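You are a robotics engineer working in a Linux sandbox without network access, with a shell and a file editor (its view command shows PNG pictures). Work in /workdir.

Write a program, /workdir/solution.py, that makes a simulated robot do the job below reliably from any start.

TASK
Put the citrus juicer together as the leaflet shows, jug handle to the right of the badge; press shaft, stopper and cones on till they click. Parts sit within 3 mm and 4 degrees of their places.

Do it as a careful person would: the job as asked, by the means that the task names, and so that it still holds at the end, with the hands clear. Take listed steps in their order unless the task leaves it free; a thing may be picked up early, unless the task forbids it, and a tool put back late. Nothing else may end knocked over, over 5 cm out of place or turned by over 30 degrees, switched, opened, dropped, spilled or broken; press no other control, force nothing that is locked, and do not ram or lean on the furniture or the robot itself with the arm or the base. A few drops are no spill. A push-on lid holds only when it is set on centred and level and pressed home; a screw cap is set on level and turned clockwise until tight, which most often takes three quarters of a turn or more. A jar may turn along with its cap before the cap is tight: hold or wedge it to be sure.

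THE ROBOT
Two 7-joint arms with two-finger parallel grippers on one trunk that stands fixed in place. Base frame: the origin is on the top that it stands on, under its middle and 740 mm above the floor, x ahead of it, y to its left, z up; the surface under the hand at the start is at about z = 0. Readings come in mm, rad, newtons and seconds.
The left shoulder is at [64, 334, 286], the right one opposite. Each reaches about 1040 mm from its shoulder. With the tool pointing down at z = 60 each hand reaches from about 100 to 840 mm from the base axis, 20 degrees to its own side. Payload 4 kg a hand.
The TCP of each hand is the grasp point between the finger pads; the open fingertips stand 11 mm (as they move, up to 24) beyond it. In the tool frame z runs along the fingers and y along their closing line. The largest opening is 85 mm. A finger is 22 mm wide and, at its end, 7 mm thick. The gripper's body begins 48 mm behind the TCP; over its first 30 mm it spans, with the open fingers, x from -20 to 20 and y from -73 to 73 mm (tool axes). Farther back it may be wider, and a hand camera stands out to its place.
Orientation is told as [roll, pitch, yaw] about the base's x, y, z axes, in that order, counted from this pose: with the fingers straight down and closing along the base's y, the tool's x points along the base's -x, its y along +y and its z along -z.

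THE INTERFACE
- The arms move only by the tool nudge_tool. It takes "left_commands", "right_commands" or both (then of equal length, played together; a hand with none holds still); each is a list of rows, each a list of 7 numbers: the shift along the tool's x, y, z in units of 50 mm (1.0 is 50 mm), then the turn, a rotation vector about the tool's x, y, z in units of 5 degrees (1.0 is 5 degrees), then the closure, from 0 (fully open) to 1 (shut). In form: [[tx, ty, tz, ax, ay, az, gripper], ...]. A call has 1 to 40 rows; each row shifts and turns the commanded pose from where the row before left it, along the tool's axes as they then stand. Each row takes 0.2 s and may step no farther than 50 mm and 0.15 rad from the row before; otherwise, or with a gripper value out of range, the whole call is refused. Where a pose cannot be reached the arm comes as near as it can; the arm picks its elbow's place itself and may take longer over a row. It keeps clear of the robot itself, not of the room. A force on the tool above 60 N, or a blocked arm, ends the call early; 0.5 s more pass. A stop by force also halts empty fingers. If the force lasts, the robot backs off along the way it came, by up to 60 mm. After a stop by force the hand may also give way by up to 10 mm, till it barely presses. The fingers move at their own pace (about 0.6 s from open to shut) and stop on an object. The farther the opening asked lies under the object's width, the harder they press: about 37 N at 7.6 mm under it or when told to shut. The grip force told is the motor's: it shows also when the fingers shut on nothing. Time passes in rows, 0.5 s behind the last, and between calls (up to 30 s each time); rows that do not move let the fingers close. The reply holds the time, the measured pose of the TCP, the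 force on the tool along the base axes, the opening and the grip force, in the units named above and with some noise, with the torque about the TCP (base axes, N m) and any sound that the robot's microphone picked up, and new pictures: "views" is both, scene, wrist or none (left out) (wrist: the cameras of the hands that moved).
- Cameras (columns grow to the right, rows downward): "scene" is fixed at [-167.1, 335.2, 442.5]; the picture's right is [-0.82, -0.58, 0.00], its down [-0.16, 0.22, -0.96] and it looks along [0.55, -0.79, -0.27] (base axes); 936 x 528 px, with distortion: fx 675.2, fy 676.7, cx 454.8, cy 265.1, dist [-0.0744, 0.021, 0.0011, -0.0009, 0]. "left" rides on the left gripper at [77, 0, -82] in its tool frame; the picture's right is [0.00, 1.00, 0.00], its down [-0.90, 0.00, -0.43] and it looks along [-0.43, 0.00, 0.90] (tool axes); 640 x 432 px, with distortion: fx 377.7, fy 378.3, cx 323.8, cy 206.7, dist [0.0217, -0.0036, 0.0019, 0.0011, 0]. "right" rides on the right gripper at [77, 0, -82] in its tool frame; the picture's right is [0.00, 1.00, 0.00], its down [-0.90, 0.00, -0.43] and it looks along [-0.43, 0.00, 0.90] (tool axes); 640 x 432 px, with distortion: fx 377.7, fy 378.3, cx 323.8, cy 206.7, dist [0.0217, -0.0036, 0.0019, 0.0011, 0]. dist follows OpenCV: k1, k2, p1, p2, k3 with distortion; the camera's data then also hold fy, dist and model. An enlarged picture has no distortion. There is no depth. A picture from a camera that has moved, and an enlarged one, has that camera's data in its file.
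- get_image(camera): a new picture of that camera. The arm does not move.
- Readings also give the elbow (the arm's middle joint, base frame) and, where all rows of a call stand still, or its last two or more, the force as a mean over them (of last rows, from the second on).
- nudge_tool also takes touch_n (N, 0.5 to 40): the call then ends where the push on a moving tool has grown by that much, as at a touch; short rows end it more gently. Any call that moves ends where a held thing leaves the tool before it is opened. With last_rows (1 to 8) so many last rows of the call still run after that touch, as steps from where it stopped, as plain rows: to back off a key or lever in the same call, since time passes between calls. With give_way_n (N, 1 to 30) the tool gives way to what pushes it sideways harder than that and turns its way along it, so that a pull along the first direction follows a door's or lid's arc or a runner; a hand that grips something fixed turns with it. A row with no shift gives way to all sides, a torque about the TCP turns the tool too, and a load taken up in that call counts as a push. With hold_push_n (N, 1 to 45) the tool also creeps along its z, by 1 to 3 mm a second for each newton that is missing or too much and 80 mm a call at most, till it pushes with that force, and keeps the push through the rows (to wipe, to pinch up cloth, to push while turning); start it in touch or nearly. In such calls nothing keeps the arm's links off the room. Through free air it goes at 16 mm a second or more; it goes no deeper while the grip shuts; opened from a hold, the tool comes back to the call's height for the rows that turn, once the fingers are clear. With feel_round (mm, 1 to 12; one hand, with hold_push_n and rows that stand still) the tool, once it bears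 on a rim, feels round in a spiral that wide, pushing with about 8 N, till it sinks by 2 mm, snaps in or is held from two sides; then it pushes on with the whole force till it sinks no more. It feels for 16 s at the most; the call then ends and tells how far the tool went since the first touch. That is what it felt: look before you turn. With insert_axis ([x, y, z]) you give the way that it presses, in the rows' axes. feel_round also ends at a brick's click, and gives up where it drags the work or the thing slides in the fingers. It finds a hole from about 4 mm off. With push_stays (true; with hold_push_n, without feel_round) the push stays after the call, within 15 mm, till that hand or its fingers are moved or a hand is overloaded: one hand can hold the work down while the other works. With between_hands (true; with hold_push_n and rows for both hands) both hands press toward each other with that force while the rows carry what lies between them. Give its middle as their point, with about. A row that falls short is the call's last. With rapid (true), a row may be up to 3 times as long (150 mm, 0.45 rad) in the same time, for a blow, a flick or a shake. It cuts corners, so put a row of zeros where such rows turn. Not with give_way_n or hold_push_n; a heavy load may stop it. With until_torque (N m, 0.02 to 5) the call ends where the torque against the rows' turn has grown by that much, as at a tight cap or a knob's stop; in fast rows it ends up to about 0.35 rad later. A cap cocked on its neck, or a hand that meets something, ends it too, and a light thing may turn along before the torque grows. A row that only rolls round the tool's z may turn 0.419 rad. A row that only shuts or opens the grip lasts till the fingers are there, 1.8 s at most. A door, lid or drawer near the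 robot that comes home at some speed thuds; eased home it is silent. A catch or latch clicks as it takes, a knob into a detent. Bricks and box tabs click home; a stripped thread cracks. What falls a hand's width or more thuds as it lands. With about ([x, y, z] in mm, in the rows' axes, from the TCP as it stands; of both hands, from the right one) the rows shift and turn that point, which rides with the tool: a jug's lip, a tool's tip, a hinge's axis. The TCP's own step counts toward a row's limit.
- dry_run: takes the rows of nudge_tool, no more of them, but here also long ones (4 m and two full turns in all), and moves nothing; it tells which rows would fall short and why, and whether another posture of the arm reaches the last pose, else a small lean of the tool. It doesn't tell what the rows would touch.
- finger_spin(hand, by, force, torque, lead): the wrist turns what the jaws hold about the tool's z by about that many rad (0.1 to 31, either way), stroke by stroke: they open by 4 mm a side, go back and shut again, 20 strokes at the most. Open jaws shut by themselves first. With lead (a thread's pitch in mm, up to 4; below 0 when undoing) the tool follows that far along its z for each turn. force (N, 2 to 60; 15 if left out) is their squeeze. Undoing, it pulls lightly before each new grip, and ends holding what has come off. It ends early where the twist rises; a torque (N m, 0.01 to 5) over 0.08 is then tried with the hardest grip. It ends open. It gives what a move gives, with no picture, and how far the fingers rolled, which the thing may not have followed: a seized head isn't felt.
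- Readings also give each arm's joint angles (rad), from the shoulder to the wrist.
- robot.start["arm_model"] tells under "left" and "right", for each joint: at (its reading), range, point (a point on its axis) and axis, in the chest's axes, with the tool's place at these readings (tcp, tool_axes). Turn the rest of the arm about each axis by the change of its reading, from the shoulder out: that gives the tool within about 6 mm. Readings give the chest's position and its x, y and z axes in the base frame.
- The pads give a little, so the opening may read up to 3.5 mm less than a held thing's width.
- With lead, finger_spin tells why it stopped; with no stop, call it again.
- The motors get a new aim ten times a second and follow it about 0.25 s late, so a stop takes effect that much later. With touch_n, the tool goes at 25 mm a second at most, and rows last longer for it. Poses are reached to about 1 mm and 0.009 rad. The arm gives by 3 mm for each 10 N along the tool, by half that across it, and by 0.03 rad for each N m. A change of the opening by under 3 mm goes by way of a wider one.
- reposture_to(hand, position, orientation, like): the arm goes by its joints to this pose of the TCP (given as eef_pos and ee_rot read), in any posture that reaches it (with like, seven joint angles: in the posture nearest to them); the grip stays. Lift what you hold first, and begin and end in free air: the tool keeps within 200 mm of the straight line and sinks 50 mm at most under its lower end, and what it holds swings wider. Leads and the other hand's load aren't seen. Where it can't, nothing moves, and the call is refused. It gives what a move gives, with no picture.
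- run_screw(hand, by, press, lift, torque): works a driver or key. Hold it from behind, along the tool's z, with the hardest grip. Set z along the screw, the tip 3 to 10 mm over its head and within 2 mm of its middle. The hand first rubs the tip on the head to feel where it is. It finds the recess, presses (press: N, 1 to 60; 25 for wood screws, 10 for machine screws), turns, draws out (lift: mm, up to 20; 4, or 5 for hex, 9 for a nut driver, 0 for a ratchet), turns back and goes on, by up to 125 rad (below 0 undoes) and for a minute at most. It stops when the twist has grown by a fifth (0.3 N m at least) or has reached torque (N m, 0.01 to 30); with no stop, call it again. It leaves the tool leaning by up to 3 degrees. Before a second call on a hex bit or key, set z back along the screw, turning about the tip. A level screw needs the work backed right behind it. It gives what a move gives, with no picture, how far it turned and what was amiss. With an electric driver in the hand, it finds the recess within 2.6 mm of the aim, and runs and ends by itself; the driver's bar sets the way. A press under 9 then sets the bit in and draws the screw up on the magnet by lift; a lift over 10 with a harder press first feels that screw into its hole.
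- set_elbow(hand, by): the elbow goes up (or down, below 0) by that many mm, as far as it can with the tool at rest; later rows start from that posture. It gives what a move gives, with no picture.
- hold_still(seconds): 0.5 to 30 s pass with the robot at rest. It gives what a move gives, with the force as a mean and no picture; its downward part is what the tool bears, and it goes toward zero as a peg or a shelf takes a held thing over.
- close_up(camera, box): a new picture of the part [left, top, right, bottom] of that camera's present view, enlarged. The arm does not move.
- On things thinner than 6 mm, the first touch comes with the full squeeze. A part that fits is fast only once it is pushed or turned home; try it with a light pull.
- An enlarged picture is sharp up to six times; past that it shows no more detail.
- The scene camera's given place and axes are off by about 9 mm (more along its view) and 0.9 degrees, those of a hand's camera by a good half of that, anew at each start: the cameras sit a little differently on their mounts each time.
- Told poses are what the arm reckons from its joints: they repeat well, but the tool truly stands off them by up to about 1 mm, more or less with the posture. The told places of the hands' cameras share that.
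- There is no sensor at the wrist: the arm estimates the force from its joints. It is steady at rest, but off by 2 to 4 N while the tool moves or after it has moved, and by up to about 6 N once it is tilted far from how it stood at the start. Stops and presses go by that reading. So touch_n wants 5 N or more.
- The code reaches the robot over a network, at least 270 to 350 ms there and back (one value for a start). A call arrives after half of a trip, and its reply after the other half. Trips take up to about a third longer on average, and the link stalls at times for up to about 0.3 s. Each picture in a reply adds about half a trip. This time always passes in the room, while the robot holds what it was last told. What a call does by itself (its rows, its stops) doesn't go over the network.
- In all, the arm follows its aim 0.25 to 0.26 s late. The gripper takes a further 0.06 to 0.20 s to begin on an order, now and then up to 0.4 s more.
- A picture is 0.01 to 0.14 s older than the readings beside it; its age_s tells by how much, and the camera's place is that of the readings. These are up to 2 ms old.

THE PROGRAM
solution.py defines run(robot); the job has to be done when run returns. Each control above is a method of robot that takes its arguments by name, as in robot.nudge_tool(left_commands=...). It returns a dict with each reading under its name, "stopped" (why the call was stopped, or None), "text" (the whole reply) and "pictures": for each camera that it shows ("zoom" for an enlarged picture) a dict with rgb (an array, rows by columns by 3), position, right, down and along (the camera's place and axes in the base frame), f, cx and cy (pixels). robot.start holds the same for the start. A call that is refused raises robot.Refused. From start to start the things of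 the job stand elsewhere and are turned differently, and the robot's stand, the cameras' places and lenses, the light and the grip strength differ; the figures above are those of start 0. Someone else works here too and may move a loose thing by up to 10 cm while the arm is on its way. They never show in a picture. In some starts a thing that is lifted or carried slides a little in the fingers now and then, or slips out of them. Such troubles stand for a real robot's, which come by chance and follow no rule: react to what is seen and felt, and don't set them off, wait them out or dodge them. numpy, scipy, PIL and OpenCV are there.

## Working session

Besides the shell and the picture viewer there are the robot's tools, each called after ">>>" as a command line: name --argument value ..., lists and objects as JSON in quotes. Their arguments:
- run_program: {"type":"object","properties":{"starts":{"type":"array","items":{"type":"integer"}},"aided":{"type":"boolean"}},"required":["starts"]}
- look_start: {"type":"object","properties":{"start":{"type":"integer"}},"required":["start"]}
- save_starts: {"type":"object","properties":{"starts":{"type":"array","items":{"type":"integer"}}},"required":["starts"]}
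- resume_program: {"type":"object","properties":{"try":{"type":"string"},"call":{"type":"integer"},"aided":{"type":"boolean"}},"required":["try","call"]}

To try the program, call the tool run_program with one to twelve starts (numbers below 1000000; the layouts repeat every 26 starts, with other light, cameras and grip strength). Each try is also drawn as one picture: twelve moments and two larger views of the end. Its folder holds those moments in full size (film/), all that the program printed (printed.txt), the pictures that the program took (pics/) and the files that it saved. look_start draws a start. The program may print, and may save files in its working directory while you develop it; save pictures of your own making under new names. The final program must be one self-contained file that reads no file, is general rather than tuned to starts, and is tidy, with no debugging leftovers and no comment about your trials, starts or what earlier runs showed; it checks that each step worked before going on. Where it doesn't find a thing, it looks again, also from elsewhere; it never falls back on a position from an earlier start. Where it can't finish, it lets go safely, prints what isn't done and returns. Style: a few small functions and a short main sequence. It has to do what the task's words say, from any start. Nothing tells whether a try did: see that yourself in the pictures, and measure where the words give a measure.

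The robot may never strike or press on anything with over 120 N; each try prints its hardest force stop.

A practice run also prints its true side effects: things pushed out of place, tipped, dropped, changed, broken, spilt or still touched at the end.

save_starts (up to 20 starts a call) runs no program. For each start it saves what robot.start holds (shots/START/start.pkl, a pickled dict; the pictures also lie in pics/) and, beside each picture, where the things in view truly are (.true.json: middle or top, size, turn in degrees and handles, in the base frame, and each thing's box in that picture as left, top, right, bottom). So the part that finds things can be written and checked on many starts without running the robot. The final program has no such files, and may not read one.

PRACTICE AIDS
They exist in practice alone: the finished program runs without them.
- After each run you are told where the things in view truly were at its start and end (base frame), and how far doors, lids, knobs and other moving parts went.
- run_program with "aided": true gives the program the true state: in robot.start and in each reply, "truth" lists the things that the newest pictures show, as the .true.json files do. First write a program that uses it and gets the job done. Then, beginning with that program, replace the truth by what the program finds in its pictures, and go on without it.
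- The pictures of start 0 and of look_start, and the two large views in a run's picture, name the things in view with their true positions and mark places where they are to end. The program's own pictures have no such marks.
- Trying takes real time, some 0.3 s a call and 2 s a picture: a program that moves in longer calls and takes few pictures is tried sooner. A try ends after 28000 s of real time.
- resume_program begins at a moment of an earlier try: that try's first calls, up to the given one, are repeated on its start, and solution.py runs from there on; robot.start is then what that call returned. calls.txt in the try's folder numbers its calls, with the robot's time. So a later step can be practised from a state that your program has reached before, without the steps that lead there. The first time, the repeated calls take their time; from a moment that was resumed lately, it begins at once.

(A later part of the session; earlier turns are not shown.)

```bash
cd /workdir; cat src/f_find.py
```

```text
# ---------------------------------------------------------------- finding things

TABLE = grid(np.arange(-150, 800, 6), span(1300, 6))
NEARBY = grid(span(12, 0.75), span(12, 0.75))
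SIDEWAYS = (2, 2, 0, 0, 0, 0)


def sweep(arm, reach):
    """Pictures all round, from high above the hand's starting place."""
    poses = [arm.aloft(arm.bearing(arm.home), yaw, reach) for yaw in range(36, 360, 72)]
    for pose in poses[::-1] if arm.posture(poses[0])[6] * arm.joints[6] < 0 else poses:
        arm.travel(pose)
        yield arm.look()


def candidates(views, part, rests, spots):
    """Where among the spots the views may show the part in one of these poses: (score, part, pose), the best first."""
    wood, seen = share_of(views, "wood", spots + (0, 0, 8))
    return sorted(((score, part, pose) for rest in rests
                   for pose, score in search(views, part.shape.core, rest, spots[seen - wood > 0.5])), key=lambda find: -find[0])


def is_vacant(part, pose, places):
    return all(gap_between(part.shape.core.drums(pose), other.shape.drums(place)) > -10
               for other, place in places.items() if other is not part)


def take_stock(bench, views, parts, spots):
    """Notes where among the spots the views show these parts standing. The clearest finds claim their places first."""
    finds = [find for part in parts for find in candidates(views, part, [turn(z=yaw_of(bench.places.get(part, shift())))], spots)]
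    taken = {part: pose for part, pose in bench.places.items() if part not in parts}
    for score, part, pose in sorted(finds, key=lambda find: -find[0]):
        if score > 0.42 and part not in taken and is_vacant(part, pose, taken):
            turned, shown = facing(views, part, pose) if part.period else (pose, 0)
            taken[part] = bench.places[part] = turned if shown > 0.15 else pose
    return all(part in taken for part in parts)


def rests(part, tilts):
    """The part upright, and tipped over to all sides."""
    return [shift()] + [turn(z=yaw) @ part.shape.lying(tilt) for tilt in tilts for yaw in range(0, 360, 15 if tilt < 180 else 360)]


def settle(view, part, place, shifts, others=()):
    """Fits a part that rests on the table."""
    if not is_fallen(place):
        return track(view, part.shape, place, shifts, SIDEWAYS, others)
    return track(view, part.shape, place, shifts, (2, 2, 0, 0, 2, 3), others, span(9, 1.5 if part is SHAFT else 4.5))


def examine(bench, part, guess):
    """Looks closely how the part rests near the guessed pose. Gives its pose, and how well the picture agrees."""
    middle = shift(*moved(guess, part.shape.middle))
    view = bench.look_at(middle[:3, 3], 240)
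    finds = candidates([view], part, rests(part, part.falls), spots_near(bench, middle, 25))
    view = bench.arm.zoom(part.shape, guess, 25)
    return max((settle(view, part, pose, NEARBY / 3) for _, _, pose in finds[:26]), key=lambda found: found[1], default=(guess, 0))


def find_dropped(bench, views, part, spots):
    """Notes where among the spots, and how, a part lies that may have tipped over."""
    guesses = [pose for score, _, pose in candidates(views, part, rests(part, part.falls[:1]), spots)
               if score > 0.15 and is_vacant(part, pose, bench.places)]
    for _ in range(3):
        if guesses:
            pose, agreement = examine(bench, part, guesses[0])
            if agreement > 0.48:
                bench.places[part] = pose
                return True
            guesses = [guess for guess in guesses if apart(part, guess, guesses[0]) > 30]
    return False


def spots_near(bench, pose, reach):
    return bench.open_spots(TABLE[norm(TABLE[:, :2] - pose[:2, 3], axis=1) < reach])


def kit_spots(bench, reach=KIT_REACH):
    leftward = moved(inv(bench.leaflet), TABLE)[:, 1]
    return bench.open_spots(TABLE[(leftward > bench.right) & (leftward < reach)])


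def hunt(bench, part):
    """Looks for a part round its last place, then from spot after spot over the kit. Tells whether it found it."""
    last, views = bench.places.get(part), []
    rounds = [] if last is None else [(last[:3, 3] * (1, 1, 0), spots_near(bench, last, 200))]
    rounds += [(point, kit_spots(bench)) for point in moved(bench.leaflet, grid((-280, -120), (0, 280, -280)))]
    rounds += [(moved(bench.leaflet, (-200, KIT_REACH, 0)), kit_spots(bench, KIT_REACH + 110))]
    for point, spots in rounds:
        views.append(bench.look_at(point, 460))
        if find_dropped(bench, views[-1:], part, spots) if part.falls and part in bench.touched else take_stock(bench, views, [part], spots):
            return True
    return False


def apart(part, pose, other):
    return norm(moved(pose, part.shape.middle) - moved(other, part.shape.middle))


def measure(bench, part, play=9, least=0.2, shifts=NEARBY):
    """Refines the part's place with an enlarged picture, and gives that picture."""
    place, arm = bench.places[part], bench.arm
    view, load = arm.zoom(part.shape, place, 12), [(arm.load.shape, arm.pose @ arm.hold)] if arm.load else []
    pose, agreement = settle(view, part, place, shifts, load)
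    if agreement < least or apart(part, place, pose) > play:
        raise Setback(f"the {part.name} is not where it was")
    bench.places[part] = swivel(view, part.shape, pose) if part in (JUG, WIPER) else pose
    return view


def calibration_poses(bench, arm, part):
    """Poses from which the camera sees the part from all sides, near and far."""
    top = shift(*bench.places[part][:2, 3], part.shape.top) @ turn(z=arm.bearing(bench.places[part]))
    poses = [top @ turn(z=yaw) @ DOWN @ shift(x, y, -z) for yaw, x, y, z in (
        (40, 0, 0, 50), (80, 0, 70, 170), (140, 0, -25, 50), (180, -60, -50, 170), (220, 0, 25, 50), (280, 0, -70, 170), (320, 0, 0, 50))]
    return [pose for pose in poses if bench.ranked([(0, arm, [pose])], 120)]


def calibration_choices(bench, arm):
    choices = {part: calibration_poses(bench, arm, part) for part, place in bench.places.items()
               if not is_fallen(place) and place[2, 3] < 3}
    return {part: poses for part, poses in choices.items() if len(poses) > 3}


def calibrate(bench, arm):
    """Works out how the camera sits on the hand."""
    if not (choices := calibration_choices(bench, arm)):
        raise Setback("the camera has nothing to be checked on")
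    part = max(choices, key=lambda part: len(choices[part]) + part.shape.core.radius / 30 - (part is COVER))
    shape, place, views = part.shape.core, shift(*bench.places[part][:2, 3]), []
    for pose in choices[part]:
        bench.go(arm, pose)
        views.append(arm.zoom(shape, place, 15))
    for shifts in grid(span(27, 1.5), span(27, 1.5), span(18, 3)), IN_PLACE:
        place = fit_mount(arm, shape, [(view, track(view, shape, place, shifts, (3, 3, 5, 0.5, 0.5, 0))[0]) for view in views])
    if min(match_edges(view, shape, place, 0.8)[3] for view in views) < 0.55:
        arm.mount = MOUNT
        take_stock(bench, [bench.look_at(place[:3, 3], 460)], [part], spots_near(bench, place, 150))
        raise Setback("the camera's pictures do not agree")


def find_badge(bench):
    """Measures how the juicer is turned, from the side of its badge; the more looks fail, the poorer a view will do."""
    juicer, corners = bench.juicer, badge()[0, [0, -1]]
    for look, angle in enumerate((0, 0, 0, 70, 0, -70, 0, 180, 0, 0)):
        place = bench.places[juicer] @ turn(z=angle)
        view = bench.look_at(moved(place, (0, -50, 35)), 200 + juicer.shape.top, side=-place[:3, 1])
        turned, shown = facing([view], juicer, bench.places[juicer])
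        squareness = (unit(moved(inv(turned), view.eye) - corners) * unit(corners * (1, 1, 0.4))).sum(1)
        if shown > 0.15:
            bench.places[juicer] = turned
        if shown > 0.3 and squareness.mean() > 0.2 or look > 1 and shown > 0.15 and squareness.max() > 0.3 - 0.03 * look:
            view = bench.arm.zoom(juicer.shape, turned, 20)
            found, agreement = settle(view, juicer, turned, 2 * NEARBY)
            if agreement > 0.3:
                bench.places[juicer] = shift(*turned[:3, 3]) @ turn(z=yaw_of(swivel(view, BASE.shape, found)))
                return
    raise Setback("the badge is nowhere to be seen")


def find_juicer(bench):
    hunt(bench, bench.juicer)
    find_badge(bench)
    bench.look_at(moved(bench.places[bench.juicer], (0, 0, bench.juicer.shape.top)), 200, bench.calibrated)
    measure(bench, bench.juicer, play=13)


def survey(bench):
    """Finds the juicer's base, the leaflet, the walls and the parts."""
    views = []
    for reach in (320, 430):
        views += [view for arm in bench.arms for view in sweep(arm, reach)]
        if take_stock(bench, views, [bench.juicer], TABLE):
            leaflet, score = find_leaflet(views, bench.places[bench.juicer])
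            if score > 0.76:
                break
    else:
        raise Setback("the juicer's base or its leaflet is nowhere to be seen")
    bench.note_table(views, leaflet)
    take_stock(bench, views, STEPS, kit_spots(bench))
    for arm in bench.arms:
        bench.choose_home(arm)
    bench.arm, first = sorted(bench.arms, key=lambda arm: sum(
        (10 if part is bench.juicer else 1) for part, place in bench.places.items() if 230 < arm.distance(place) < 690))
    persist(bench, calibrate, first)
    for part, place in list(bench.places.items()):
        take_stock(bench, views, [part], spots_near(bench, place, 25))
    persist(bench, find_juicer)
    for part in STEPS:
        if part not in bench.places:
            persist(bench, hunt, part)
```

```bash
cd /workdir; cat src/a_head.py src/d_arm.py src/e_bench.py
```

```text
"""Puts the citrus juicer together, part by part, with the two hand cameras.

Lengths are in mm and turns in degrees, joint angles in rad; a pose is a 4 x 4 matrix in the base frame.
"""
from contextlib import suppress
from dataclasses import dataclass, replace
from functools import cached_property
from itertools import islice, product

import cv2
import numpy as np
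from numpy.linalg import inv, norm
from scipy.optimize import least_squares
from scipy.spatial.distance import cdist
from scipy.spatial.transform import Rotation


class Setback(Exception):
    """A step did not work."""


# ---------------------------------------------------------------- poses

def shift(x=0.0, y=0.0, z=0.0):
    pose = np.eye(4)
    pose[:3, 3] = x, y, z
    return pose


def turn(x=0.0, y=0.0, z=0.0):
    pose = np.eye(4)
    pose[:3, :3] = cv2.Rodrigues(np.radians([x, y, z], dtype=float))[0]
    return pose


def nudged(change):
    return shift(*change[:3]) @ turn(*change[3:])


def moved(pose, points):
    return np.asarray(points) @ pose[:3, :3].T + pose[:3, 3]


def turn_of(pose):
    return Rotation.from_matrix(pose[:3, :3]).as_rotvec(degrees=True)


def change_between(pose, other):
    """The shift and the turn, in the pose's axes, that lead to the other pose."""
    change = inv(pose) @ other
    return np.r_[change[:3, 3], turn_of(change)]


def is_near(pose, other, mm, degrees):
    change = change_between(pose, other)
    return norm(change[:3]) < mm and norm(change[3:]) < degrees


def heading(vector):
    return np.degrees(np.arctan2(vector[1], vector[0]))


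def yaw_of(pose):
    return heading(pose[:, 1]) - 90


def lean_of(pose):
    return np.degrees(np.arccos(np.clip(pose[2, 2], -1, 1)))


def is_fallen(pose):
    return lean_of(pose) > 20


def wrapped(angle, period=360):
    return (angle + period / 2) % period - period / 2


def unit(vectors):
    return vectors / np.maximum(norm(vectors, axis=-1, keepdims=True), 1e-9)


def grid(xs, ys, zs=(0,)):
    return np.stack(np.meshgrid(xs, ys, zs, indexing="ij"), -1).reshape(-1, 3).astype(float)


def span(reach, step):
    return np.arange(-reach, reach + step / 2, step)


DOWN = turn(y=180)


# ---------------------------------------------------------------- the arms

UPPER_ARM, FOREARM, HAND = 420.8, 314.4, 309.5


def balls(frame, rows):
    """Drums for balls (x, y, z, radius) that are given in the frame."""
    rows = np.array(rows, float)
    return np.c_[moved(frame, rows[:, :3]), np.zeros((len(rows), 2)), rows[:, 3]]


def hand_balls(opening):
    """Balls that cover the fingers, the camera and the wrist."""
    half, tip = opening / 2, fingertips(opening)
    side = [(x, half + 3.5, tip - back, 6) for x in (-6.5, 6.5) for back in (5, 15)]
    side += [(0, half + 6, tip - 28, 12), (0, half + 15, tip - 44, 15), (0, 37 + 0.55 * half, -43 - 0.4 * half, 13),
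             (0, 53 + 0.13 * half, -64 - 0.55 * half, 13), (0, 12 + 0.5 * half, -58, 21), (55, 28, -148, 24)]
    middle = [(82, 0, -94, 24), (-35, 0, -110, 22), *((0, 0, z, 43 - z / 60) for z in range(-105, -310, -28))]
    return np.r_[side, np.multiply(side, (1, -1, 1, 1)), middle]


class Arm:
    """One arm with its gripper and its camera."""

    def __init__(self, robot, side):
        self.robot, self.side, self.mount, self.closure = robot, side, MOUNT, 0.0
        self.shoulder = np.array([60, 330 if side == "left" else -330, 286.0])
        self.signs = np.array((-1, 1, 1, 1, 1, 1, 1) if side == "left" else (1, 1, -1, 1, -1, 1, -1))
        self.load, self.hold = None, None       # the part in the fingers, and its pose in the tool frame
        self.sighted = None
        self.snaps = self.pops = 0              # catches heard closing, and springing open
        self.note(robot.start)
        self.aim = self.home = self.pose

    def note(self, reply):
        position, angles, self.opening, joints = (
            np.array(reply[f"{self.side}_{key}"]) for key in ("eef_pos", "ee_rot", "width", "joint angles"))
        self.pose = shift(*position) @ turn(*Rotation.from_euler("xyz", angles).as_rotvec(degrees=True)) @ DOWN
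        self.joints = joints * self.signs
        return self.listen(reply)

    def listen(self, reply):
        heard = " ".join(line for line in reply["text"].splitlines() if line.startswith("heard"))
        self.snaps, self.pops = self.snaps + heard.count("snap"), self.pops + heard.count("pop")
        return reply

    def bearing(self, pose):
        return heading(pose[:3, 3] - self.shoulder)

    def distance(self, pose):
        return norm(pose[:2, 3] - self.shoulder[:2])

    def aloft(self, bearing, yaw=180, reach=320):
        """A pose high over the table, with the upper arm about upright."""
        return shift(*self.shoulder[:2]) @ turn(z=bearing) @ shift(reach, 0, 430) @ turn(z=yaw) @ DOWN

    def posture(self, pose):
        """The joint angles that reach the pose with the elbow up, or None."""
        wrist = moved(pose, (0, 0, -HAND)) - self.shoulder
        if not 255 < norm(wrist) < 724:
            return None
        elbow = np.arccos((wrist @ wrist - UPPER_ARM ** 2 - FOREARM ** 2) / (2 * UPPER_ARM * FOREARM))
        swing = np.arctan2(wrist[1], wrist[0])
        lean = np.arctan2(norm(wrist[:2]), wrist[2]) - np.arcsin(FOREARM * np.sin(elbow) / norm(wrist))
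        hand = turn(y=-np.degrees(lean + elbow)) @ turn(z=-np.degrees(swing)) @ pose
        twist = wrapped(heading(hand[:, 2]), 180) if abs(hand[1, 2]) > 0.02 else 0
        hand = turn(z=-twist) @ hand
        joints = np.r_[swing, lean, 0, elbow, np.radians(twist), np.arctan2(*hand[::2, 2]), np.arctan2(*-hand[1, :2])]
        return joints if (np.abs(joints) < (2.2, 2.1, 1, 2.5, 2, 1.98, 2.9)).all() else None

    def links(self, joints):
        """The poses of the forearm and the tool."""
        swing, lean, _, bend, twist, pitch, roll = np.degrees(joints)
        elbow = shift(*self.shoulder) @ turn(z=swing) @ turn(y=lean) @ shift(z=UPPER_ARM) @ turn(y=bend)
        return elbow, elbow @ shift(z=FOREARM) @ turn(z=twist) @ turn(y=pitch) @ turn(z=roll + 180) @ shift(z=HAND)

    def drums(self, joints, opening):
        """Drums that cover the forearm, the hand and its load."""
        elbow, tool = self.links(joints)
        forearm = balls(elbow, [(0, 0, z, 58) for z in np.linspace(0, FOREARM, 6)])
        load = [self.load.shape.drums(tool @ self.hold)] if self.load else []
        return np.vstack([forearm, balls(tool, hand_balls(opening)), *load])

    def raised(self, pose, height, least=0):
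        """The pose at that height or above, drawn toward the middle of the arm's range by the least share or as needed."""
        inward = unit((self.shoulder - pose[:3, 3]) * (1, 1, 0)) * (self.distance(pose) - 330)
        poses = (shift(*share * inward) @ shift(z=max(height - pose[2, 3], 0)) @ pose for share in np.linspace(least, 1, 21))
        return next((p for p in poses if self.posture(p) is not None), pose)

    def route(self, poses, step):
        """The postures that the arm passes as it goes by its joints from pose to pose, about `step` apart."""
        postures = [self.joints if joints is None else joints for joints in map(self.posture, poses)]
        return [joints for start, end in zip(postures, postures[1:])
                for joints in np.linspace(start, end, 2 + int(np.abs(end - start).max() / step))]

    def travel(self, pose):
        """Goes to the pose by the joints; if the robot refuses that, along the same route in short straight lines."""
        angles = Rotation.from_matrix((pose @ DOWN)[:3, :3]).as_euler("xyz")
        try:
            reply = self.robot.reposture_to(hand=self.side, position=pose[:3, 3].tolist(), orientation=angles.tolist(),
                                            like=(self.posture(pose) * self.signs).tolist())
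            arrived = not self.note(reply)["stopped"]
            self.aim = pose if is_near(self.pose, pose, 3, 2) else self.pose
        except self.robot.Refused:
            stages = [self.links(joints)[1] for joints in self.route([self.aim, pose], 0.25)[1:-1]]
            arrived = all(self.slide(stage, step=12) for stage in stages + [pose])
        if not arrived:
            raise Setback("the hand has met something or lost its load")

    def play(self, rows, **options):
        commands = [[*map(float, row / np.repeat((50, 5), 3)), self.closure] for row in rows]
        return self.note(self.robot.nudge_tool(**{f"{self.side}_commands": commands}, **options))

    def slide(self, pose, step=20, **options):
        """Goes to the pose in a straight line, `step` mm a row. Tells whether it got there."""
        start, change = self.aim, change_between(self.aim, pose)
        count = int(min(max(norm(change[:3]) / step, norm(change[3:]) / 5), 39)) + 1
        rows, reached = [], start
        for share in np.arange(1, count + 1) / count:
            row = change_between(reached, start @ nudged(share * change))
            rows.append(np.r_[row[:3].round(1), row[3:].round(2)])      # the robot rounds each row like this
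            reached = reached @ nudged(rows[-1])
        arrived = not self.play(rows, **options)["stopped"] and is_near(self.pose, pose, 10, 4)
        if not arrived:
            line = unit((pose - start)[:3, 3])
            pose = shift(*line * (line @ (self.pose - pose)[:3, 3])) @ pose
        self.aim = pose if arrived or is_near(self.pose, pose, 1.5, 1) else self.pose
        return arrived

    def lower(self, pose, force=7):
        """Goes straight down to the pose, slowly enough to stop at a light touch. Tells whether it touched."""
        stages = np.arange(0, max(self.aim[2, 3] - pose[2, 3] - 4, 1), 32)[::-1]
        return not all(self.slide(shift(z=height) @ pose, step=0.9, touch_n=force) for height in stages)

    def dab(self, stroke):
        """Goes ahead by the stroke, and back at once."""
        if self.play(np.outer((stroke, -stroke), (0, 0, 1, 0, 0, 0)))["stopped"]:
            self.aim = self.pose
            raise Setback("the fingers have met something hard")

    def grip(self, opening):
        self.closure = float(np.clip(1 - opening / 85, 0, 1))
        self.play(np.zeros((3, 6)))

    def look(self):
        return View(self.listen(self.robot.get_image(camera=self.side))["pictures"][self.side], self)

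    def zoom(self, shape, pose, margin=6):
        """An enlarged picture of the shape."""
        wide = self.robot.start["pictures"][self.side]
        local, size = moved(inv(self.pose @ self.mount) @ pose, shape.hull), np.array(wide["rgb"].shape[1::-1])
        low, high = ((local[:, :2] + m) / local[:, 2:] * wide["f"] + (wide["cx"], wide["cy"]) for m in (-margin, margin))
        box = np.r_[np.clip(low.min(0), 0, size - 40), np.clip(high.max(0), 40, size)]
        return View(self.listen(self.robot.close_up(camera=self.side, box=box.astype(int).tolist()))["pictures"]["zoom"], self)


# ---------------------------------------------------------------- the table

# The robot's fixed parts: the arms' posts, and the mast with its foot and plate.
POSTS = np.array([(60, 330, 170, 52, 170, 0), (60, -330, 170, 52, 170, 0), (0, 0, 20, 50, 20, 0), (0, 0, 65, 40, 25, 0),
                  *((x, y, 102, 15, 10, 0) for x in range(57, -100, -17) for y in (-12, 12)),
                  *((12 - z / 5, 0, z, 26, 25, 0) for z in range(130, 800, 50))], float)
KIT_REACH = 460     # the kit lies up to this far to the left of its leaflet


def gap_between(drums, others):
    sideways = cdist(drums[:, :2], others[:, :2]) - drums[:, 3:4] - others[:, 3]
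    upward = np.abs(drums[:, 2:3] - others[:, 2]) - drums[:, 4:5] - others[:, 4]
    gaps = np.where(np.minimum(sideways, upward) > 0, np.hypot(sideways, upward), np.maximum(sideways, upward))
    return (gaps - drums[:, 5:] - others[:, 5]).min()


class Bench:
    """The two arms and what they know of the table. One arm works while the other waits at its home."""

    def __init__(self, robot):
        self.arms = [Arm(robot, "left"), Arm(robot, "right")]
        self.arm = self.arms[1]
        for arm, other in self.arms, self.arms[::-1]:       # toward the other hand is away from the walls
            arm.home = arm.aloft(arm.bearing(shift(*80 * unit((other.pose - arm.pose)[:3, 3])) @ arm.pose))
        self.juicer = replace(BASE)             # grows by each part
        self.places = {}                        # of the juicer and the loose parts
        self.touched, self.fitted = set(), []
        self.lost_catches = 0                   # open, and not to be closed by pressing
        self.leaflet = self.front = self.back = self.right = None

    @property
    def calibrated(self):
        return [arm for arm in self.arms if arm.mount is not MOUNT]

    def seat(self, part):
        return self.places[self.juicer] @ shift(*part.seat)

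    def note_fitted(self, part):
        self.fitted.append(part)
        self.places.pop(part, None)
        self.juicer.shape = self.juicer.shape.topped(part.shape, shift(*part.seat))

    def note_table(self, views, leaflet):
        """Finds the table's edges, in the leaflet's frame. Walls stand at the back and on the right."""
        self.leaflet, xs, ys = leaflet, np.arange(-900, 500, 10), np.arange(-900, 500, 10)
        wood, seen = share_of(views, "wood", moved(self.leaflet, grid(xs, ys)))
        bare = cv2.morphologyEx(np.uint8(wood > 0.6 * seen + 0.3).reshape(len(xs), -1), cv2.MORPH_OPEN, np.ones((5, 5)))
        self.front, self.back = xs[bare.sum(1) > 8][[0, -1]]
        self.right = ys[bare.sum(0) > 8][0]

    def open_spots(self, spots):
        """Those of the spots where a part of the kit can lie."""
        x, y, _ = moved(inv(self.leaflet), spots).T
        under_leaflet = (np.abs(y) < 210) & (x > 0)
        return spots[(x > self.front) & (x < self.back) & ~under_leaflet & (cdist(spots[:, :2], POSTS[:3, :2]).min(1) > 60)]

    def things(self, ignore=()):
        sheet = grid([21], span(200, 25), np.arange(10, 270, 20))
        sheet[:, 0] += LEAFLET_SLOPE * sheet[:, 2]
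        return np.vstack([POSTS, np.c_[moved(self.leaflet, sheet), np.full((len(sheet), 3), (20, 10, 0))],
                          *(part.shape.drums(pose) for part, pose in self.places.items() if part not in ignore)])

    def obstacles(self, arm, ignore=()):
        other = self.arms[arm is self.arms[0]]
        return np.vstack([self.things(ignore), other.drums(other.posture(other.home), 85), (*other.shoulder[:2], 500, 60, 200, 0)])

    def clearance(self, drums, obstacles):
        x, y, z = moved(inv(self.leaflet), drums[:, :3]).T
        walls = (np.minimum(self.back - x, y - self.right) - drums[:, 3] - drums[:, 5]).min() - 10
        return min(walls, gap_between(drums, obstacles)) if (z + 2 > drums[:, 5]).all() else -50

    def route_clearance(self, arm, poses):
        obstacles = self.obstacles(arm, [arm.load])
        return min(self.clearance(arm.drums(joints, arm.opening), obstacles) for joints in arm.route(poses, 0.04))

    def ranked(self, options, opening, ignore=(), least=3):
        """Of the options (cost, arm, poses, ...), those whose poses are reached with room to spare, the best first."""
        obstacles, ranking = {arm: self.obstacles(arm, ignore) for arm in self.arms}, []
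        for cost, arm, poses, *rest in options:
            postures = [arm.posture(pose) for pose in poses]
            if any(joints is None for joints in postures):
                continue
            room = min(self.clearance(arm.drums(joints, opening), obstacles[arm]) for joints in postures)
            effort = np.abs(postures[0] - arm.joints).max() + 5 * abs(postures[0][4]) + 15 * (arm is not self.arm)
            if room > least:
                ranking.append((cost + effort + np.interp(room, (-15, -3, 0, 5, 15, 30), (400, 150, 60, 30, 15, 9)), arm, poses, *rest))
        return sorted(ranking, key=lambda option: option[0])

    def choose_home(self, arm):
        """Swings the arm's home outward as far as the walls allow."""
        side = np.sign(arm.shoulder[1])
        for bearing in np.arange(side * arm.bearing(arm.home), 70, 5):
            pose = arm.aloft(side * bearing)
            if self.clearance(arm.drums(arm.posture(pose), 85), POSTS) < 40:
                break
            arm.home = pose

    def go(self, arm, goal):
        """Takes the tool to the goal, over whatever stands in its way."""
        if arm is not self.arm:
            self.go(self.arm, self.arm.home)
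            self.arm = arm
        if is_near(arm.aim, goal, 1, 1):
            return
        if arm.posture(goal) is None:
            raise Setback("the hand does not reach that far")
        at_ends = min(self.route_clearance(arm, [pose, pose]) for pose in (arm.aim, goal))
        detours = [[], *([arm.aloft(arm.bearing(pose))] for pose in (goal, arm.aim))]
        for detour, room, share, height in product(detours, (25, 6), (0, 0.4, 1), range(0, 460, 30)):
            route = [arm.raised(arm.aim, height, share), *detour, arm.raised(goal, height, share), goal]
            if self.route_clearance(arm, [arm.aim] + route) > min(room, at_ends - 2):
                break
        else:
            raise Setback("there is no free way for the hand")
        for pose in route:
            if not is_near(arm.aim, pose, 1, 1):
                arm.travel(pose)

    def look_at(self, point, distance, arms=None, side=(0, 0, 0)):
        """Takes a camera to where it looks down on the point, from that side if one is given."""
        options = []
        for arm, yaw, tilt, nearer in product(arms or self.arms, range(0, 360, 20), (0, -40, -20, 20, 40, 60), (0, 0.2, 0.35)):
            yaw += arm.bearing(shift(*point))
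            sight = MOUNT[:3, 3] + distance * (1 - nearer) * np.array([-0.31, 0, 0.95])
            pose = shift(*point) @ turn(z=yaw) @ DOWN @ turn(y=tilt) @ shift(*-sight)
            cost = abs(tilt) / 3 + 40 * nearer - 90 * np.tanh(3 * unit(moved(pose, MOUNT[:3, 3]) - point) @ side)
            options.append((cost + 25 * (arm not in self.calibrated), arm, [pose]))
        for _, arm, (pose,) in self.ranked(options, 85):
            self.go(arm, pose)
            return arm.look()
        raise Setback("no camera can be taken to the spot")
```

```bash
cd /workdir; cat dev/g.sh; cat dev/mk.sh; cat dev/dbg.py; ls runs | tail -30; dev/g.sh 063_start95 'add_part spout' 70 '^ *(#|PRINT|plan|fit|measure|settle|pick)' | cut -c1-220
```

```text
#!/bin/bash
# g.sh run from-regex count [filter-regex]
sed -n "/$2/,\$p" /workdir/runs/$1/log.txt | grep -v -e 'wooden leg' -e 'thumb nut' | grep -E "${4:-.}" | head -${3:-40} | sed 's/  */ /g; s/\[ /[/g; s/ \]/]/g; s/ t0.0\/0//g; s/ before .* after/ err/; s/stopped in row//; s/(right hand)//;s/(left hand)//' | cut -c1-${W:-190}
#!/bin/bash
# builds solution.py from src + the given development files
cd /workdir; cat src/[a-y]_*.py "$@" > solution.py; python -m py_compile solution.py

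# ---- development wrappers (not part of the final program)
import pickle, time, sys, builtins, traceback
np.set_printoptions(suppress=True,precision=1,linewidth=220)
TR={}; _LOG=[]; _ST={'n':0,'depth':0}; _F=[]
def log(*a):
    if not _F: _F.append(open('log.txt','w'))
    builtins.print(' '*_ST['depth'],*a,file=_F[0],flush=True)
def print(*a): log('PRINT',*a); builtins.print(f"#{_ST['n']}",*a)
class Spy:
    def __init__(s,r):
        s._r=r; s.start=dict(r.start); s.Refused=r.Refused; s._t(r.start)
        if 'right' not in s.start['pictures']: s.start['pictures']={c:r.get_image(camera=c)['pictures'][c] for c in('left','right')}
    def _t(s,rep):
        for t in rep.get('truth') or []:
            o=TR.get(t['name']); TR[t['name']]=t
            if o and t['name'] not in('wooden leg','thumb nut') and t['name']!=_ST.get('held') and (norm(np.subtract(o['centre'],t['centre']))>4 or abs(o['tilt']-t['tilt'])>5): log('TRUTH moved',t['name'],o['centre'],o['yaw'],'->',t['centre'],t['yaw'],t['tilt'])
            if t['name']==_ST.get('held') and _ST.get('open'): _ST['held']=None
    def __getattr__(s,k):
        f=getattr(s._r,k)
        def g(**a):
            _ST['n']+=1
            try: rep=f(**a)
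            except s.Refused as e: log('REFUSED',k,e,np.array(a.get('position',0)),np.degrees(a.get('orientation',0))); raise
            s._t(rep)
            h=a.get('hand') or ('left' if 'left_commands' in a else 'right' if 'right_commands' in a else None)
            if not h and 'heard' in rep['text']: print('PICTURE HEARD',rep['text'][-100:])
            if h and h+'_eef_pos' in rep:
                if h+'_commands' in a:
                    _ST['open']=a[h+'_commands'][-1][6]<1
                    if not _ST['open']: _ST['held']=_ST.get('part')
                opt={x:y for x,y in a.items() if x not in('left_commands','right_commands','hand','position','orientation','like')}
                extra=[l for l in rep['text'].split('\n') if not l.startswith(('time','left_','right_','chest','left joints','right joints'))]
                if 'like' in a and np.abs(np.subtract(a['like'],rep[h+'_joint angles'])).max()>.3: extra.append(f"POSTURE {np.round(a['like'],2).tolist()} {rep[h+'_joint angles']}")
                if 'pop' in rep['text'] or 'thud' in rep['text']: print([e for e in extra if 'heard' in e],_ST.get('part'))
                log(f"#{_ST['n']} t{rep['time']:.0f} {k[:3]} {h[0]}",rep[h+'_eef_pos'],np.degrees(rep[h+'_ee_rot']),'F',rep[h+'_ft_force'],'w',rep[h+'_width'],rep[h+'_gripper_force'],opt or '',[e.replace('the force on the tool changed by as much as was asked; the commanded pose now lies on the row\'s line, as far along as the tool got','TOUCH') for e in extra] or '')
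            return rep
        return g
def tr(name):
    t=TR.get(name); return t and (t['centre'],t['yaw'],t['tilt'],t.get('foot_top_z'))
def err(name,pose):
    t=TR.get(name); p=next((p for p in STEPS if p.name==name),BASE)
    if t: return f"{moved(pose,(5.7*(p is JUG),0,p.shape.top/2))-t['centre']}"+(f" y{wrapped(heading(pose[:,0])-t['yaw'],p.period):.1f}" if p.period else '')+f" t{lean_of(pose):.1f}/{t['tilt']}"
def ps(p): return f'{p[:3,3]} {turn_of(p)}'
def shape_name(sh):
    return next((p.name for p in STEPS if sh in(p.shape,p.shape.core)),'juicer base')
_vinit=View.__init__
def _v(self,picture,arm):
    _vinit(self,picture,arm); self.n=_ST['n']
    d={k:x for k,x in self.__dict__.items() if k in('tool','opening','focal','centre','size')}
    pickle.dump(dict(d,mount=arm.mount,side=arm.side,T=dict(TR),wide='dist' in picture),open(f'v{self.n:03d}.pkl','wb'))
    cv2.imwrite(f'v{self.n:03d}.png',np.uint8(np.round(self.rgb[...,::-1])))
View.__init__=_v
def _wrap(name,show=None,owner=None):
    f=getattr(owner,name) if owner else globals().get(name)
    if f is None: return
    def g(*a,**k):
        if not show:
            log('>',name,*[x.name if isinstance(x,Part) else x.side for x in a if isinstance(x,(Part,Arm))]); _ST['depth']+=1
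            if name=='add_part': _ST['part']=a[1].name
        t=time.process_time()
        try: r=f(*a,**k)
        finally:
            if not show: _ST['depth']-=1
        if show: log(name,show(r,*a,**k),'(%.1fs)'%(time.process_time()-t))
        return r
    if owner: setattr(owner,name,g)
    else: globals()[name]=g
def _fit(r,view,shape,pose,frame,spread,others=()):
    pickle.dump((view.n,shape_name(shape),len(shape.solids),pose,r[0],frame,spread,view.arm.mount),open('fits.pkl','ab'))
    return f'v{view.n} {shape_name(shape)} {r[0][:3,3]} d {ps(inv(pose)@r[0])} agr {r[1]:.2f} before {err(shape_name(shape),pose)} after {err(shape_name(shape),r[0])}'
_wrap('fit',_fit)
def _search(r,views,shape,pose,*a):
    t=TR.get(shape_name(shape))
    return f'v{views[-1].n} {shape_name(shape)} '+' | '.join(f"{p[:2,3]} {s:.2f} err {norm(p[:2,3]-t['centre'][:2]) if t else -1:.0f}" for p,s in sorted(r,key=lambda x:-x[1])[:2])
def _stock(r,b,views,parts,spots):
    return f'v{views[-1].n} {r} '+' | '.join(f"{p.name.split()[-1]} {err(p.name,b.places[p]) if p in b.places else None}" for p in parts)+' '+str(sorted(_SC,reverse=True)[:4] if len(parts)==1 else '')+str(_SC.clear() or '')
_SC=[]; _se=search
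def search(*a):
    r=_se(*a); _SC.extend((round(float(s),2),int(round(lean_of(p))),*map(int,moved(p,a[1].middle)[:2])) for p,s in r); return r
_wrap('take_stock',_stock)
_wrap('facing',lambda r,views,part,*a:f'{heading(r[0][:,0]):.1f} {r[1]:.2f} T {tr(part.name)}')
_wrap('fit_mount',lambda r,arm,shape,s:f'{arm.side} {shape_name(shape)} {len(s)} views sup {[round(match_edges(v,shape,r,.8)[3],2).item() for v,_ in s]} {(inv(MOUNT)@arm.mount)[:3,3]} {turn_of(inv(MOUNT)@arm.mount).round(2).tolist()}')
_wrap('find_leaflet',lambda r,*a:f"{ps(r[0]@shift(96.5))} {r[1]:.2f} T {tr('juicer leaflet')}")
_wrap('plan',lambda r,b,p:f"{r[0].side} tilt {180-lean_of(r[1]):.0f} r {r[0].distance(b.places[p]):.0f} stopover {None if r[2] is None else r[2][:2,3]}")
_sl=Arm.slide
def _slide(self,*a,**k):
    r=_sl(self,*a,**k)
    if not is_near(self.pose,self.aim,1.2,.7): log('   off',(self.pose-self.aim)[:3,3],turn_of(inv(self.aim)@self.pose))
    return r
Arm.slide=_slide
def _sight(r,arm,view,*a):
    t=TR.get(arm.load.name); p=view.tool@arm.hold
    d=view.tool[:3,:3].T@(t['centre']-moved(p,(5.7*(arm.load is JUG),0,arm.load.shape.top/2)))
    y=wrapped(t['yaw']-heading(p[:,0]),arm.load.period) if arm.load.period else 0
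    if norm(d)>4 or abs(t['tilt']-lean_of(p))>6 or abs(y)>5: log('SLIDE',arm.load.name,d,t['tilt'],round(y))
    pickle.dump((view.n,arm.load.name,arm.hold),open('holds.pkl','ab'))
    return f"v{view.n} true slide {d} tilt {t['tilt']} yaw {y:.1f}"
_wrap('sight_load',_sight)
_wrap('inspect',lambda r,b,p:f'{p.name} {r}')
_wrap('note_table',lambda r,b,*a:f'{b.front} {b.back} {b.right}',Bench)
_wrap('choose_home',lambda r,b,a:f'{a.side} {a.bearing(a.home):.0f}',Bench)
for _n in 'add_part hunt calibrate find_badge pick check_hold set_down insert press sight_seat press_home release free_hand seize true_up examine'.split(): _wrap(_n)
_run=run
def run(robot):
    t=time.process_time()
    try: _run(Spy(robot))
    except Exception as e: log(traceback.format_exc()); print('CRASH',repr(e))
    log('cpu %.0f'%(time.process_time()-t))
    b=TR.get('juicer base')
    if b:
        B=shift(*b['centre'][:2])@turn(z=b['yaw']); bad=[]
        for p in STEPS:
            t=TR.get(p.name)
            if not t or p not in globals().get('ONLY',STEPS): continue
            d=moved(inv(B),t['centre'])-p.seat-(5.7*(p is JUG),0,p.shape.top/2); y=wrapped(t['yaw']-b['yaw'],p.period) if p.period else 0
            log('END',p.name,d,y,t['tilt'])
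            if norm(d)>2.5 or abs(y)>2 or t['tilt']>2: bad.append(p.name.split()[-1]+f' {norm(d):.1f} {y:.0f} {t["tilt"]}')
        print('BAD' if bad else 'ALL GOOD',bad[:2])
055_start78
055_start79
055_start80
055_start81
055_start82
055_start83
055_start84
055_start85
055_start86
055_start87
055_start88
056_start83
057_start83
058_start83
059_start83
060_start83
061_start83
062_start83
063_start100
063_start109
063_start43
063_start89
063_start90
063_start91
063_start92
063_start93
063_start94
063_start95
063_start96
063_start99
 plan left tilt 12 r 320 stopover None (0.7s)
 #134 t320 rep l [215.5, 114.8, 176.7] [-0.1 12. -75.7] F [-0.4, -0.6, 1.8] w 85.3 0.1 
 fit v135 juicer base [214.6 39.8 0.] d [-0.2 0.1 0.] [0. 0. -0.] agr 0.54 err [-0.4 -0.2 0.] y0.1 (0.2s)
 fit v136 juice jug [214.9 39.6 62.] d [0.3 0.3 0.] [0. 0. 0.4] agr 0.46 err [-0.1 0.9 0.] y-0.5 (0.1s)
 fit v136 juice jug [214.9 39.5 62.] d [0. -0. 0.] [0. 0. -0.] agr 0.46 err [-0.1 0.8 0.] y-0.5 (0.1s)
 #137 t324 rep l [215.6, 114.6, 240.2] [-0.1 12. -75.8] F [-0.5, 0.9, 1.3] w 85.3 0.0 
 #138 t340 rep l [115.7, 2.2, 240.2] [0. 11.9 -15.7] F [0.9, -1.4, 0.4] w 85.3 0.2 
 #139 t342 rep l [115.1, 2.1, 174.3] [0.1 11.9 -15.7] F [-0.1, 0.2, 0.1] w 85.3 0.0 
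 fit v140 spout stopper [87.1 10.7 0.] d [-0.6 -0.3 0.] [0. 0. 0.] agr 0.22 err [0.1 0.7 0.] (0.0s)
 PRINT Setback: the spout stopper is not where it was
 #141 t344 nud l [115.1, 2.2, 174.6] [0. 11.9 -15.7] F [-0.2, 0.2, -0.1] w 85.3 0.1 
 #142 t345 nud l [123.0, 0.1, 214.2] [0. 11.8 -15.7] F [-0.5, -0.5, -1.0] w 85.3 0.1 
 #143 t347 nud l [122.9, 0.1, 213.9] [0.1 11.9 -15.7] F [-0.4, -0.5, -0.8] w 85.3 0.1 
 #144 t349 rep l [154.0, 64.5, 355.2] [-0.2 -0.2 -21.9] F [-1.0, -0.5, -0.3] w 85.3 0.0 
 #146 t354 rep l [56.3, 105.2, 272.3] [0.1 -19.9 -30.1] F [-0.9, -0.5, -0.5] w 85.3 0.0 
 fit v148 juicer base [214.9 39.7 0.] d [-0.2 0.4 0.] [0. 0. -0.] agr 0.64 err [-0.1 -0.3 0.] y-0.8 (0.2s)
 fit v148 juicer base [214.6 40.5 0.] d [-0.8 -0.3 0.] [0. 0. 0.9] agr 0.44 err [-0.4 0.5 0.] y0.2 (0.1s)
 #149 t360 rep l [217.9, 54.0, 273.7] [0. 0. 78.1] F [-2.4, -0.8, 1.7] w 85.3 0.0 
 fit v151 juicer base [215.3 39.6 0.] d [-0.1 0. 0.] [0. 0. -0.] agr 0.71 err [0.3 -0.4 -0.] y0.2 (0.2s)
 #152 t364 rep l [65.9, -52.5, 355.2] [0. 0.2 74.4] F [0.1, -0.8, -0.2] w 85.3 0.1 
 #154 t369 rep l [91.3, 13.4, 157.1] [0.1 -0.2 55.2] F [-0.8, -0.8, 0.9] w 85.3 0.0 
 #157 t372 rep l [91.6, 13.4, 179.9] [0. -0.1 55.3] F [-0.3, -0.7, -0.5] w 85.3 0.0 
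 #158 t375 rep l [258.4, -27.3, 179.3] [0.3 -0.1 119.1] F [-1.2, -0.4, 1.8] w 85.3 0.1 
 #159 t376 rep l [258.0, -27.2, 156.3] [0.2 -0.2 119.] F [-0.5, -0.6, 1.0] w 85.3 0.0 
 #162 t380 rep l [270.9, 0.3, 156.8] [0.2 0. 142.8] F [-0.2, -0.1, 0.8] w 85.3 0.1 
 #165 t384 rep l [217.4, 54.7, 354.6] [0. 0. 169.3] F [-0.6, -1.3, 1.7] w 85.3 0.0 
 #167 t389 rep l [82.4, 13.1, 157.3] [-0.1 0. 174.5] F [-0.2, -1.4, 0.4] w 85.3 0.1 
 fit v169 spout stopper [86.7 10.8 0.] d [0.2 -0.2 0.] [0. 0. 0.] agr 0.88 err [-0.3 0.8 0.] (0.0s)
 fit v169 spout stopper [84.9 11.3 22.] d [-0.9 0.2 0.] [-0. 0.2 -0.] agr 0.40 err [-2.1 1.3 0.] t179.8/0 (0.0s)
 fit v169 spout stopper [74.4 12.3 5.] d [0.1 0.2 0.3] [0.2 0.6 -0.1] agr 0.46 err [-3.4 1.3 0.1] t56.6/0 (0.0s)
 fit v169 spout stopper [74.4 9.7 5.] d [-0. 0.1 0.] [0. 0.3 -0.] agr 0.42 err [-3.5 0.6 0.1] t56.3/0 (0.0s)
 fit v169 spout stopper [75.3 15.4 4.9] d [0. 0.4 -0.1] [-0.1 -0.3 0.] agr 0.38 err [-3.2 2.2 0.1] t55.7/0 (0.0s)
 fit v169 spout stopper [74.4 12. 5.] d [-0. -0. 0.] [-0.2 0.3 0.1] agr 0.46 err [-3.4 1.3 0.1] t56.3/0 (0.0s)
 fit v169 spout stopper [76.5 17.5 4.9] d [0. -0.3 0.1] [-1.9 0. 1.3] agr 0.35 err [-2.9 2.5 0.1] t56.0/0 (0.0s)
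 fit v169 spout stopper [75.3 6.3 4.8] d [0.2 -0.5 0.1] [-0.1 -0.5 0.1] agr 0.33 err [-3.2 -0.4 0.1] t55.5/0 (0.0s)
 fit v169 spout stopper [73.8 12.1 6.5] d [0.3 0.1 0.3] [-0.5 -0.7 0.3] agr 0.43 err [-3.4 1.2 0.4] t63.3/0 (0.0s)
 fit v169 spout stopper [76.5 3.8 5.1] d [-0.1 -0.2 0.1] [0.1 1. -0.1] agr 0.26 err [-3. -0.8 0.1] t57.0/0 (0.0s)
 fit v169 spout stopper [74. 12.9 6.4] d [0.4 0.2 0.3] [0.1 -1. -0.1] agr 0.45 err [-3.4 1.3 0.4] t63.0/0 (0.0s)
 fit v169 spout stopper [74.5 15.3 6.5] d [0.1 -0.2 0.] [-1.8 -0.4 0.9] agr 0.37 err [-3.2 2.1 0.4] t63.6/0 (0.0s)
 fit v169 spout stopper [79.8 21.1 4.9] d [-0. 0.1 -0.1] [-1.3 -0.5 0.9] agr 0.21 err [-1.8 3.8 0.1] t55.5/0 (0.0s)
 fit v169 spout stopper [73.8 10.1 6.4] d [0.4 0.6 0.3] [1.9 -1.1 -0.9] agr 0.43 err [-3.4 0.7 0.4] t62.9/0 (0.0s)
 fit v169 spout stopper [78.9 1.1 5.] d [-0.3 -0.5 -0.3] [-0.7 0.5 0.5] agr 0.23 err [-2.4 -1.7 0.1] t56.5/0 (0.0s)
 fit v169 spout stopper [75.8 18. 6.6] d [-0.1 -0.5 -0.1] [-2.3 0.1 1.1] agr 0.29 err [-2.9 2.6 0.4] t64.1/0 (0.1s)
 fit v169 spout stopper [74.4 7.9 6.7] d [0.1 0.8 0.4] [2.2 0.4 -1.1] agr 0.32 err [-3.2 1. 0.4] t64.4/0 (0.0s)
 fit v169 spout stopper [82.5 22.6 5.] d [-0.4 0.5 -0.4] [0.9 0.6 -0.6] agr 0.18 err [-1.6 3.8 0.1] t56.6/0 (0.0s)
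 fit v169 spout stopper [78.6 21.5 6.5] d [0.1 0.3 0.1] [-0.4 -0.3 0.2] agr 0.22 err [-2.2 3.9 0.4] t63.7/0 (0.0s)
 fit v169 spout stopper [75.8 5.4 6.4] d [0.4 0.8 0.5] [1.2 -0.9 -0.6] agr 0.25 err [-3.1 1. 0.4] t63.1/0 (0.0s)
 fit v169 spout stopper [82.4 -0.7 4.9] d [-0.3 -0.4 -0.4] [-1.7 -0.1 1.1] agr 0.20 err [-1.9 -2. 0.1] t55.9/0 (0.0s)
 fit v169 spout stopper [78.3 0.5 6.7] d [-0.1 -0.4 -0.] [0. 0.7 -0.] agr 0.22 err [-2.5 -1.7 0.4] t64.7/0 (0.0s)
 fit v169 spout stopper [84.3 22.9 4.9] d [-0.4 0.1 -0.5] [-0.3 0. 0.2] agr 0.20 err [-1.2 3.9 0.1] t56.0/0 (0.0s)
 fit v169 spout stopper [90.1 -0.4 4.9] d [0.2 0.1 0.2] [-0.6 -0.4 0.4] agr 0.21 err [-0. -1.9 0.1] t55.6/0 (0.0s)
 fit v169 spout stopper [83. 23.4 6.7] d [-0.2 0.4 -0.2] [-0.1 0.8 0.] agr 0.20 err [-1.4 3.8 0.4] t64.8/0 (0.0s)
 fit v169 spout stopper [84.8 -1.2 5.] d [-0.1 0.5 -0.1] [0. 0.2 -0.] agr 0.22 err [-1.5 -2.1 0.1] t56.2/0 (0.0s)
 plan left tilt 12 r 320 stopover None (0.7s)
 #170 t396 rep l [83.0, 12.5, 210.8] [0. 0. 174.5] F [-0.7, -1.2, -1.4] w 85.3 0.2 
 #171 t401 rep l [216.2, 113.9, 209.8] [-0.1 12.1 -75.1] F [-0.1, -1.0, 0.8] w 85.3 0.1 
 #172 t402 rep l [215.9, 114.1, 176.1] [-0.1 12.2 -75.2] F [-0.2, 0.0, 1.8] w 85.3 0.0 
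 fit v173 juicer base [214.7 39.9 0.] d [-0.3 0.1 0.] [0. 0. -0.] agr 0.56 err [-0.3 -0.1 -0.] y0.2 (0.2s)
 fit v174 juice jug [214.7 40. 62.] d [-0. 0. 0.] [0. 0. 0.3] agr 0.44 err [-0.2 1.3 -0.] y-0.6 (0.1s)
 fit v174 juice jug [214.7 40. 62.] d [-0. -0. 0.] [0. 0. -0.] agr 0.44 err [-0.2 1.3 -0.] y-0.6 (0.1s)
 #175 t407 rep l [216.3, 114.6, 239.9] [0. 12. -75.2] F [-1.1, -0.7, -0.4] w 85.3 0.0 
 #176 t423 rep l [118.3, 2.0, 239.6] [0.1 12.3 -15.1] F [0.8, -0.1, -0.7] w 85.3 0.0 
 #177 t424 rep l [118.3, 2.3, 174.2] [0.1 12.3 -15.1] F [-0.5, -0.9, 1.6] w 85.3 0.1 
 fit v178 spout stopper [91.9 10.3 0.] d [-0.1 0.2 0.] [0. 0. 0.] agr 0.21 err [4.9 0.3 0.] (0.0s)
 PRINT Setback: the spout stopper is not where it was
 #179 t426 nud l [118.2, 2.3, 174.4] [0.1 12.3 -15.1] F [-0.5, -0.9, 1.3] w 85.3 0.1 
 #180 t428 nud l [125.8, 0.2, 214.2] [0. 12.2 -15.1] F [0.2, -0.8, 0.5] w 85.3 0.1 
 #181 t429 nud l [125.7, 0.4, 213.7] [0.1 12.3 -15.1] F [0.3, -0.7, 0.7] w 85.3 0.0 
 #182 t432 rep l [154.3, 64.6, 354.9] [-0.2 0.1 -21.9] F [-0.9, -0.4, 1.5] w 85.3 0.0 
 #184 t437 rep l [57.4, 102.2, 272.5] [-0.2 -19.9 -30.] F [-1.1, -1.1, 1.1] w 85.3 0.1 
```

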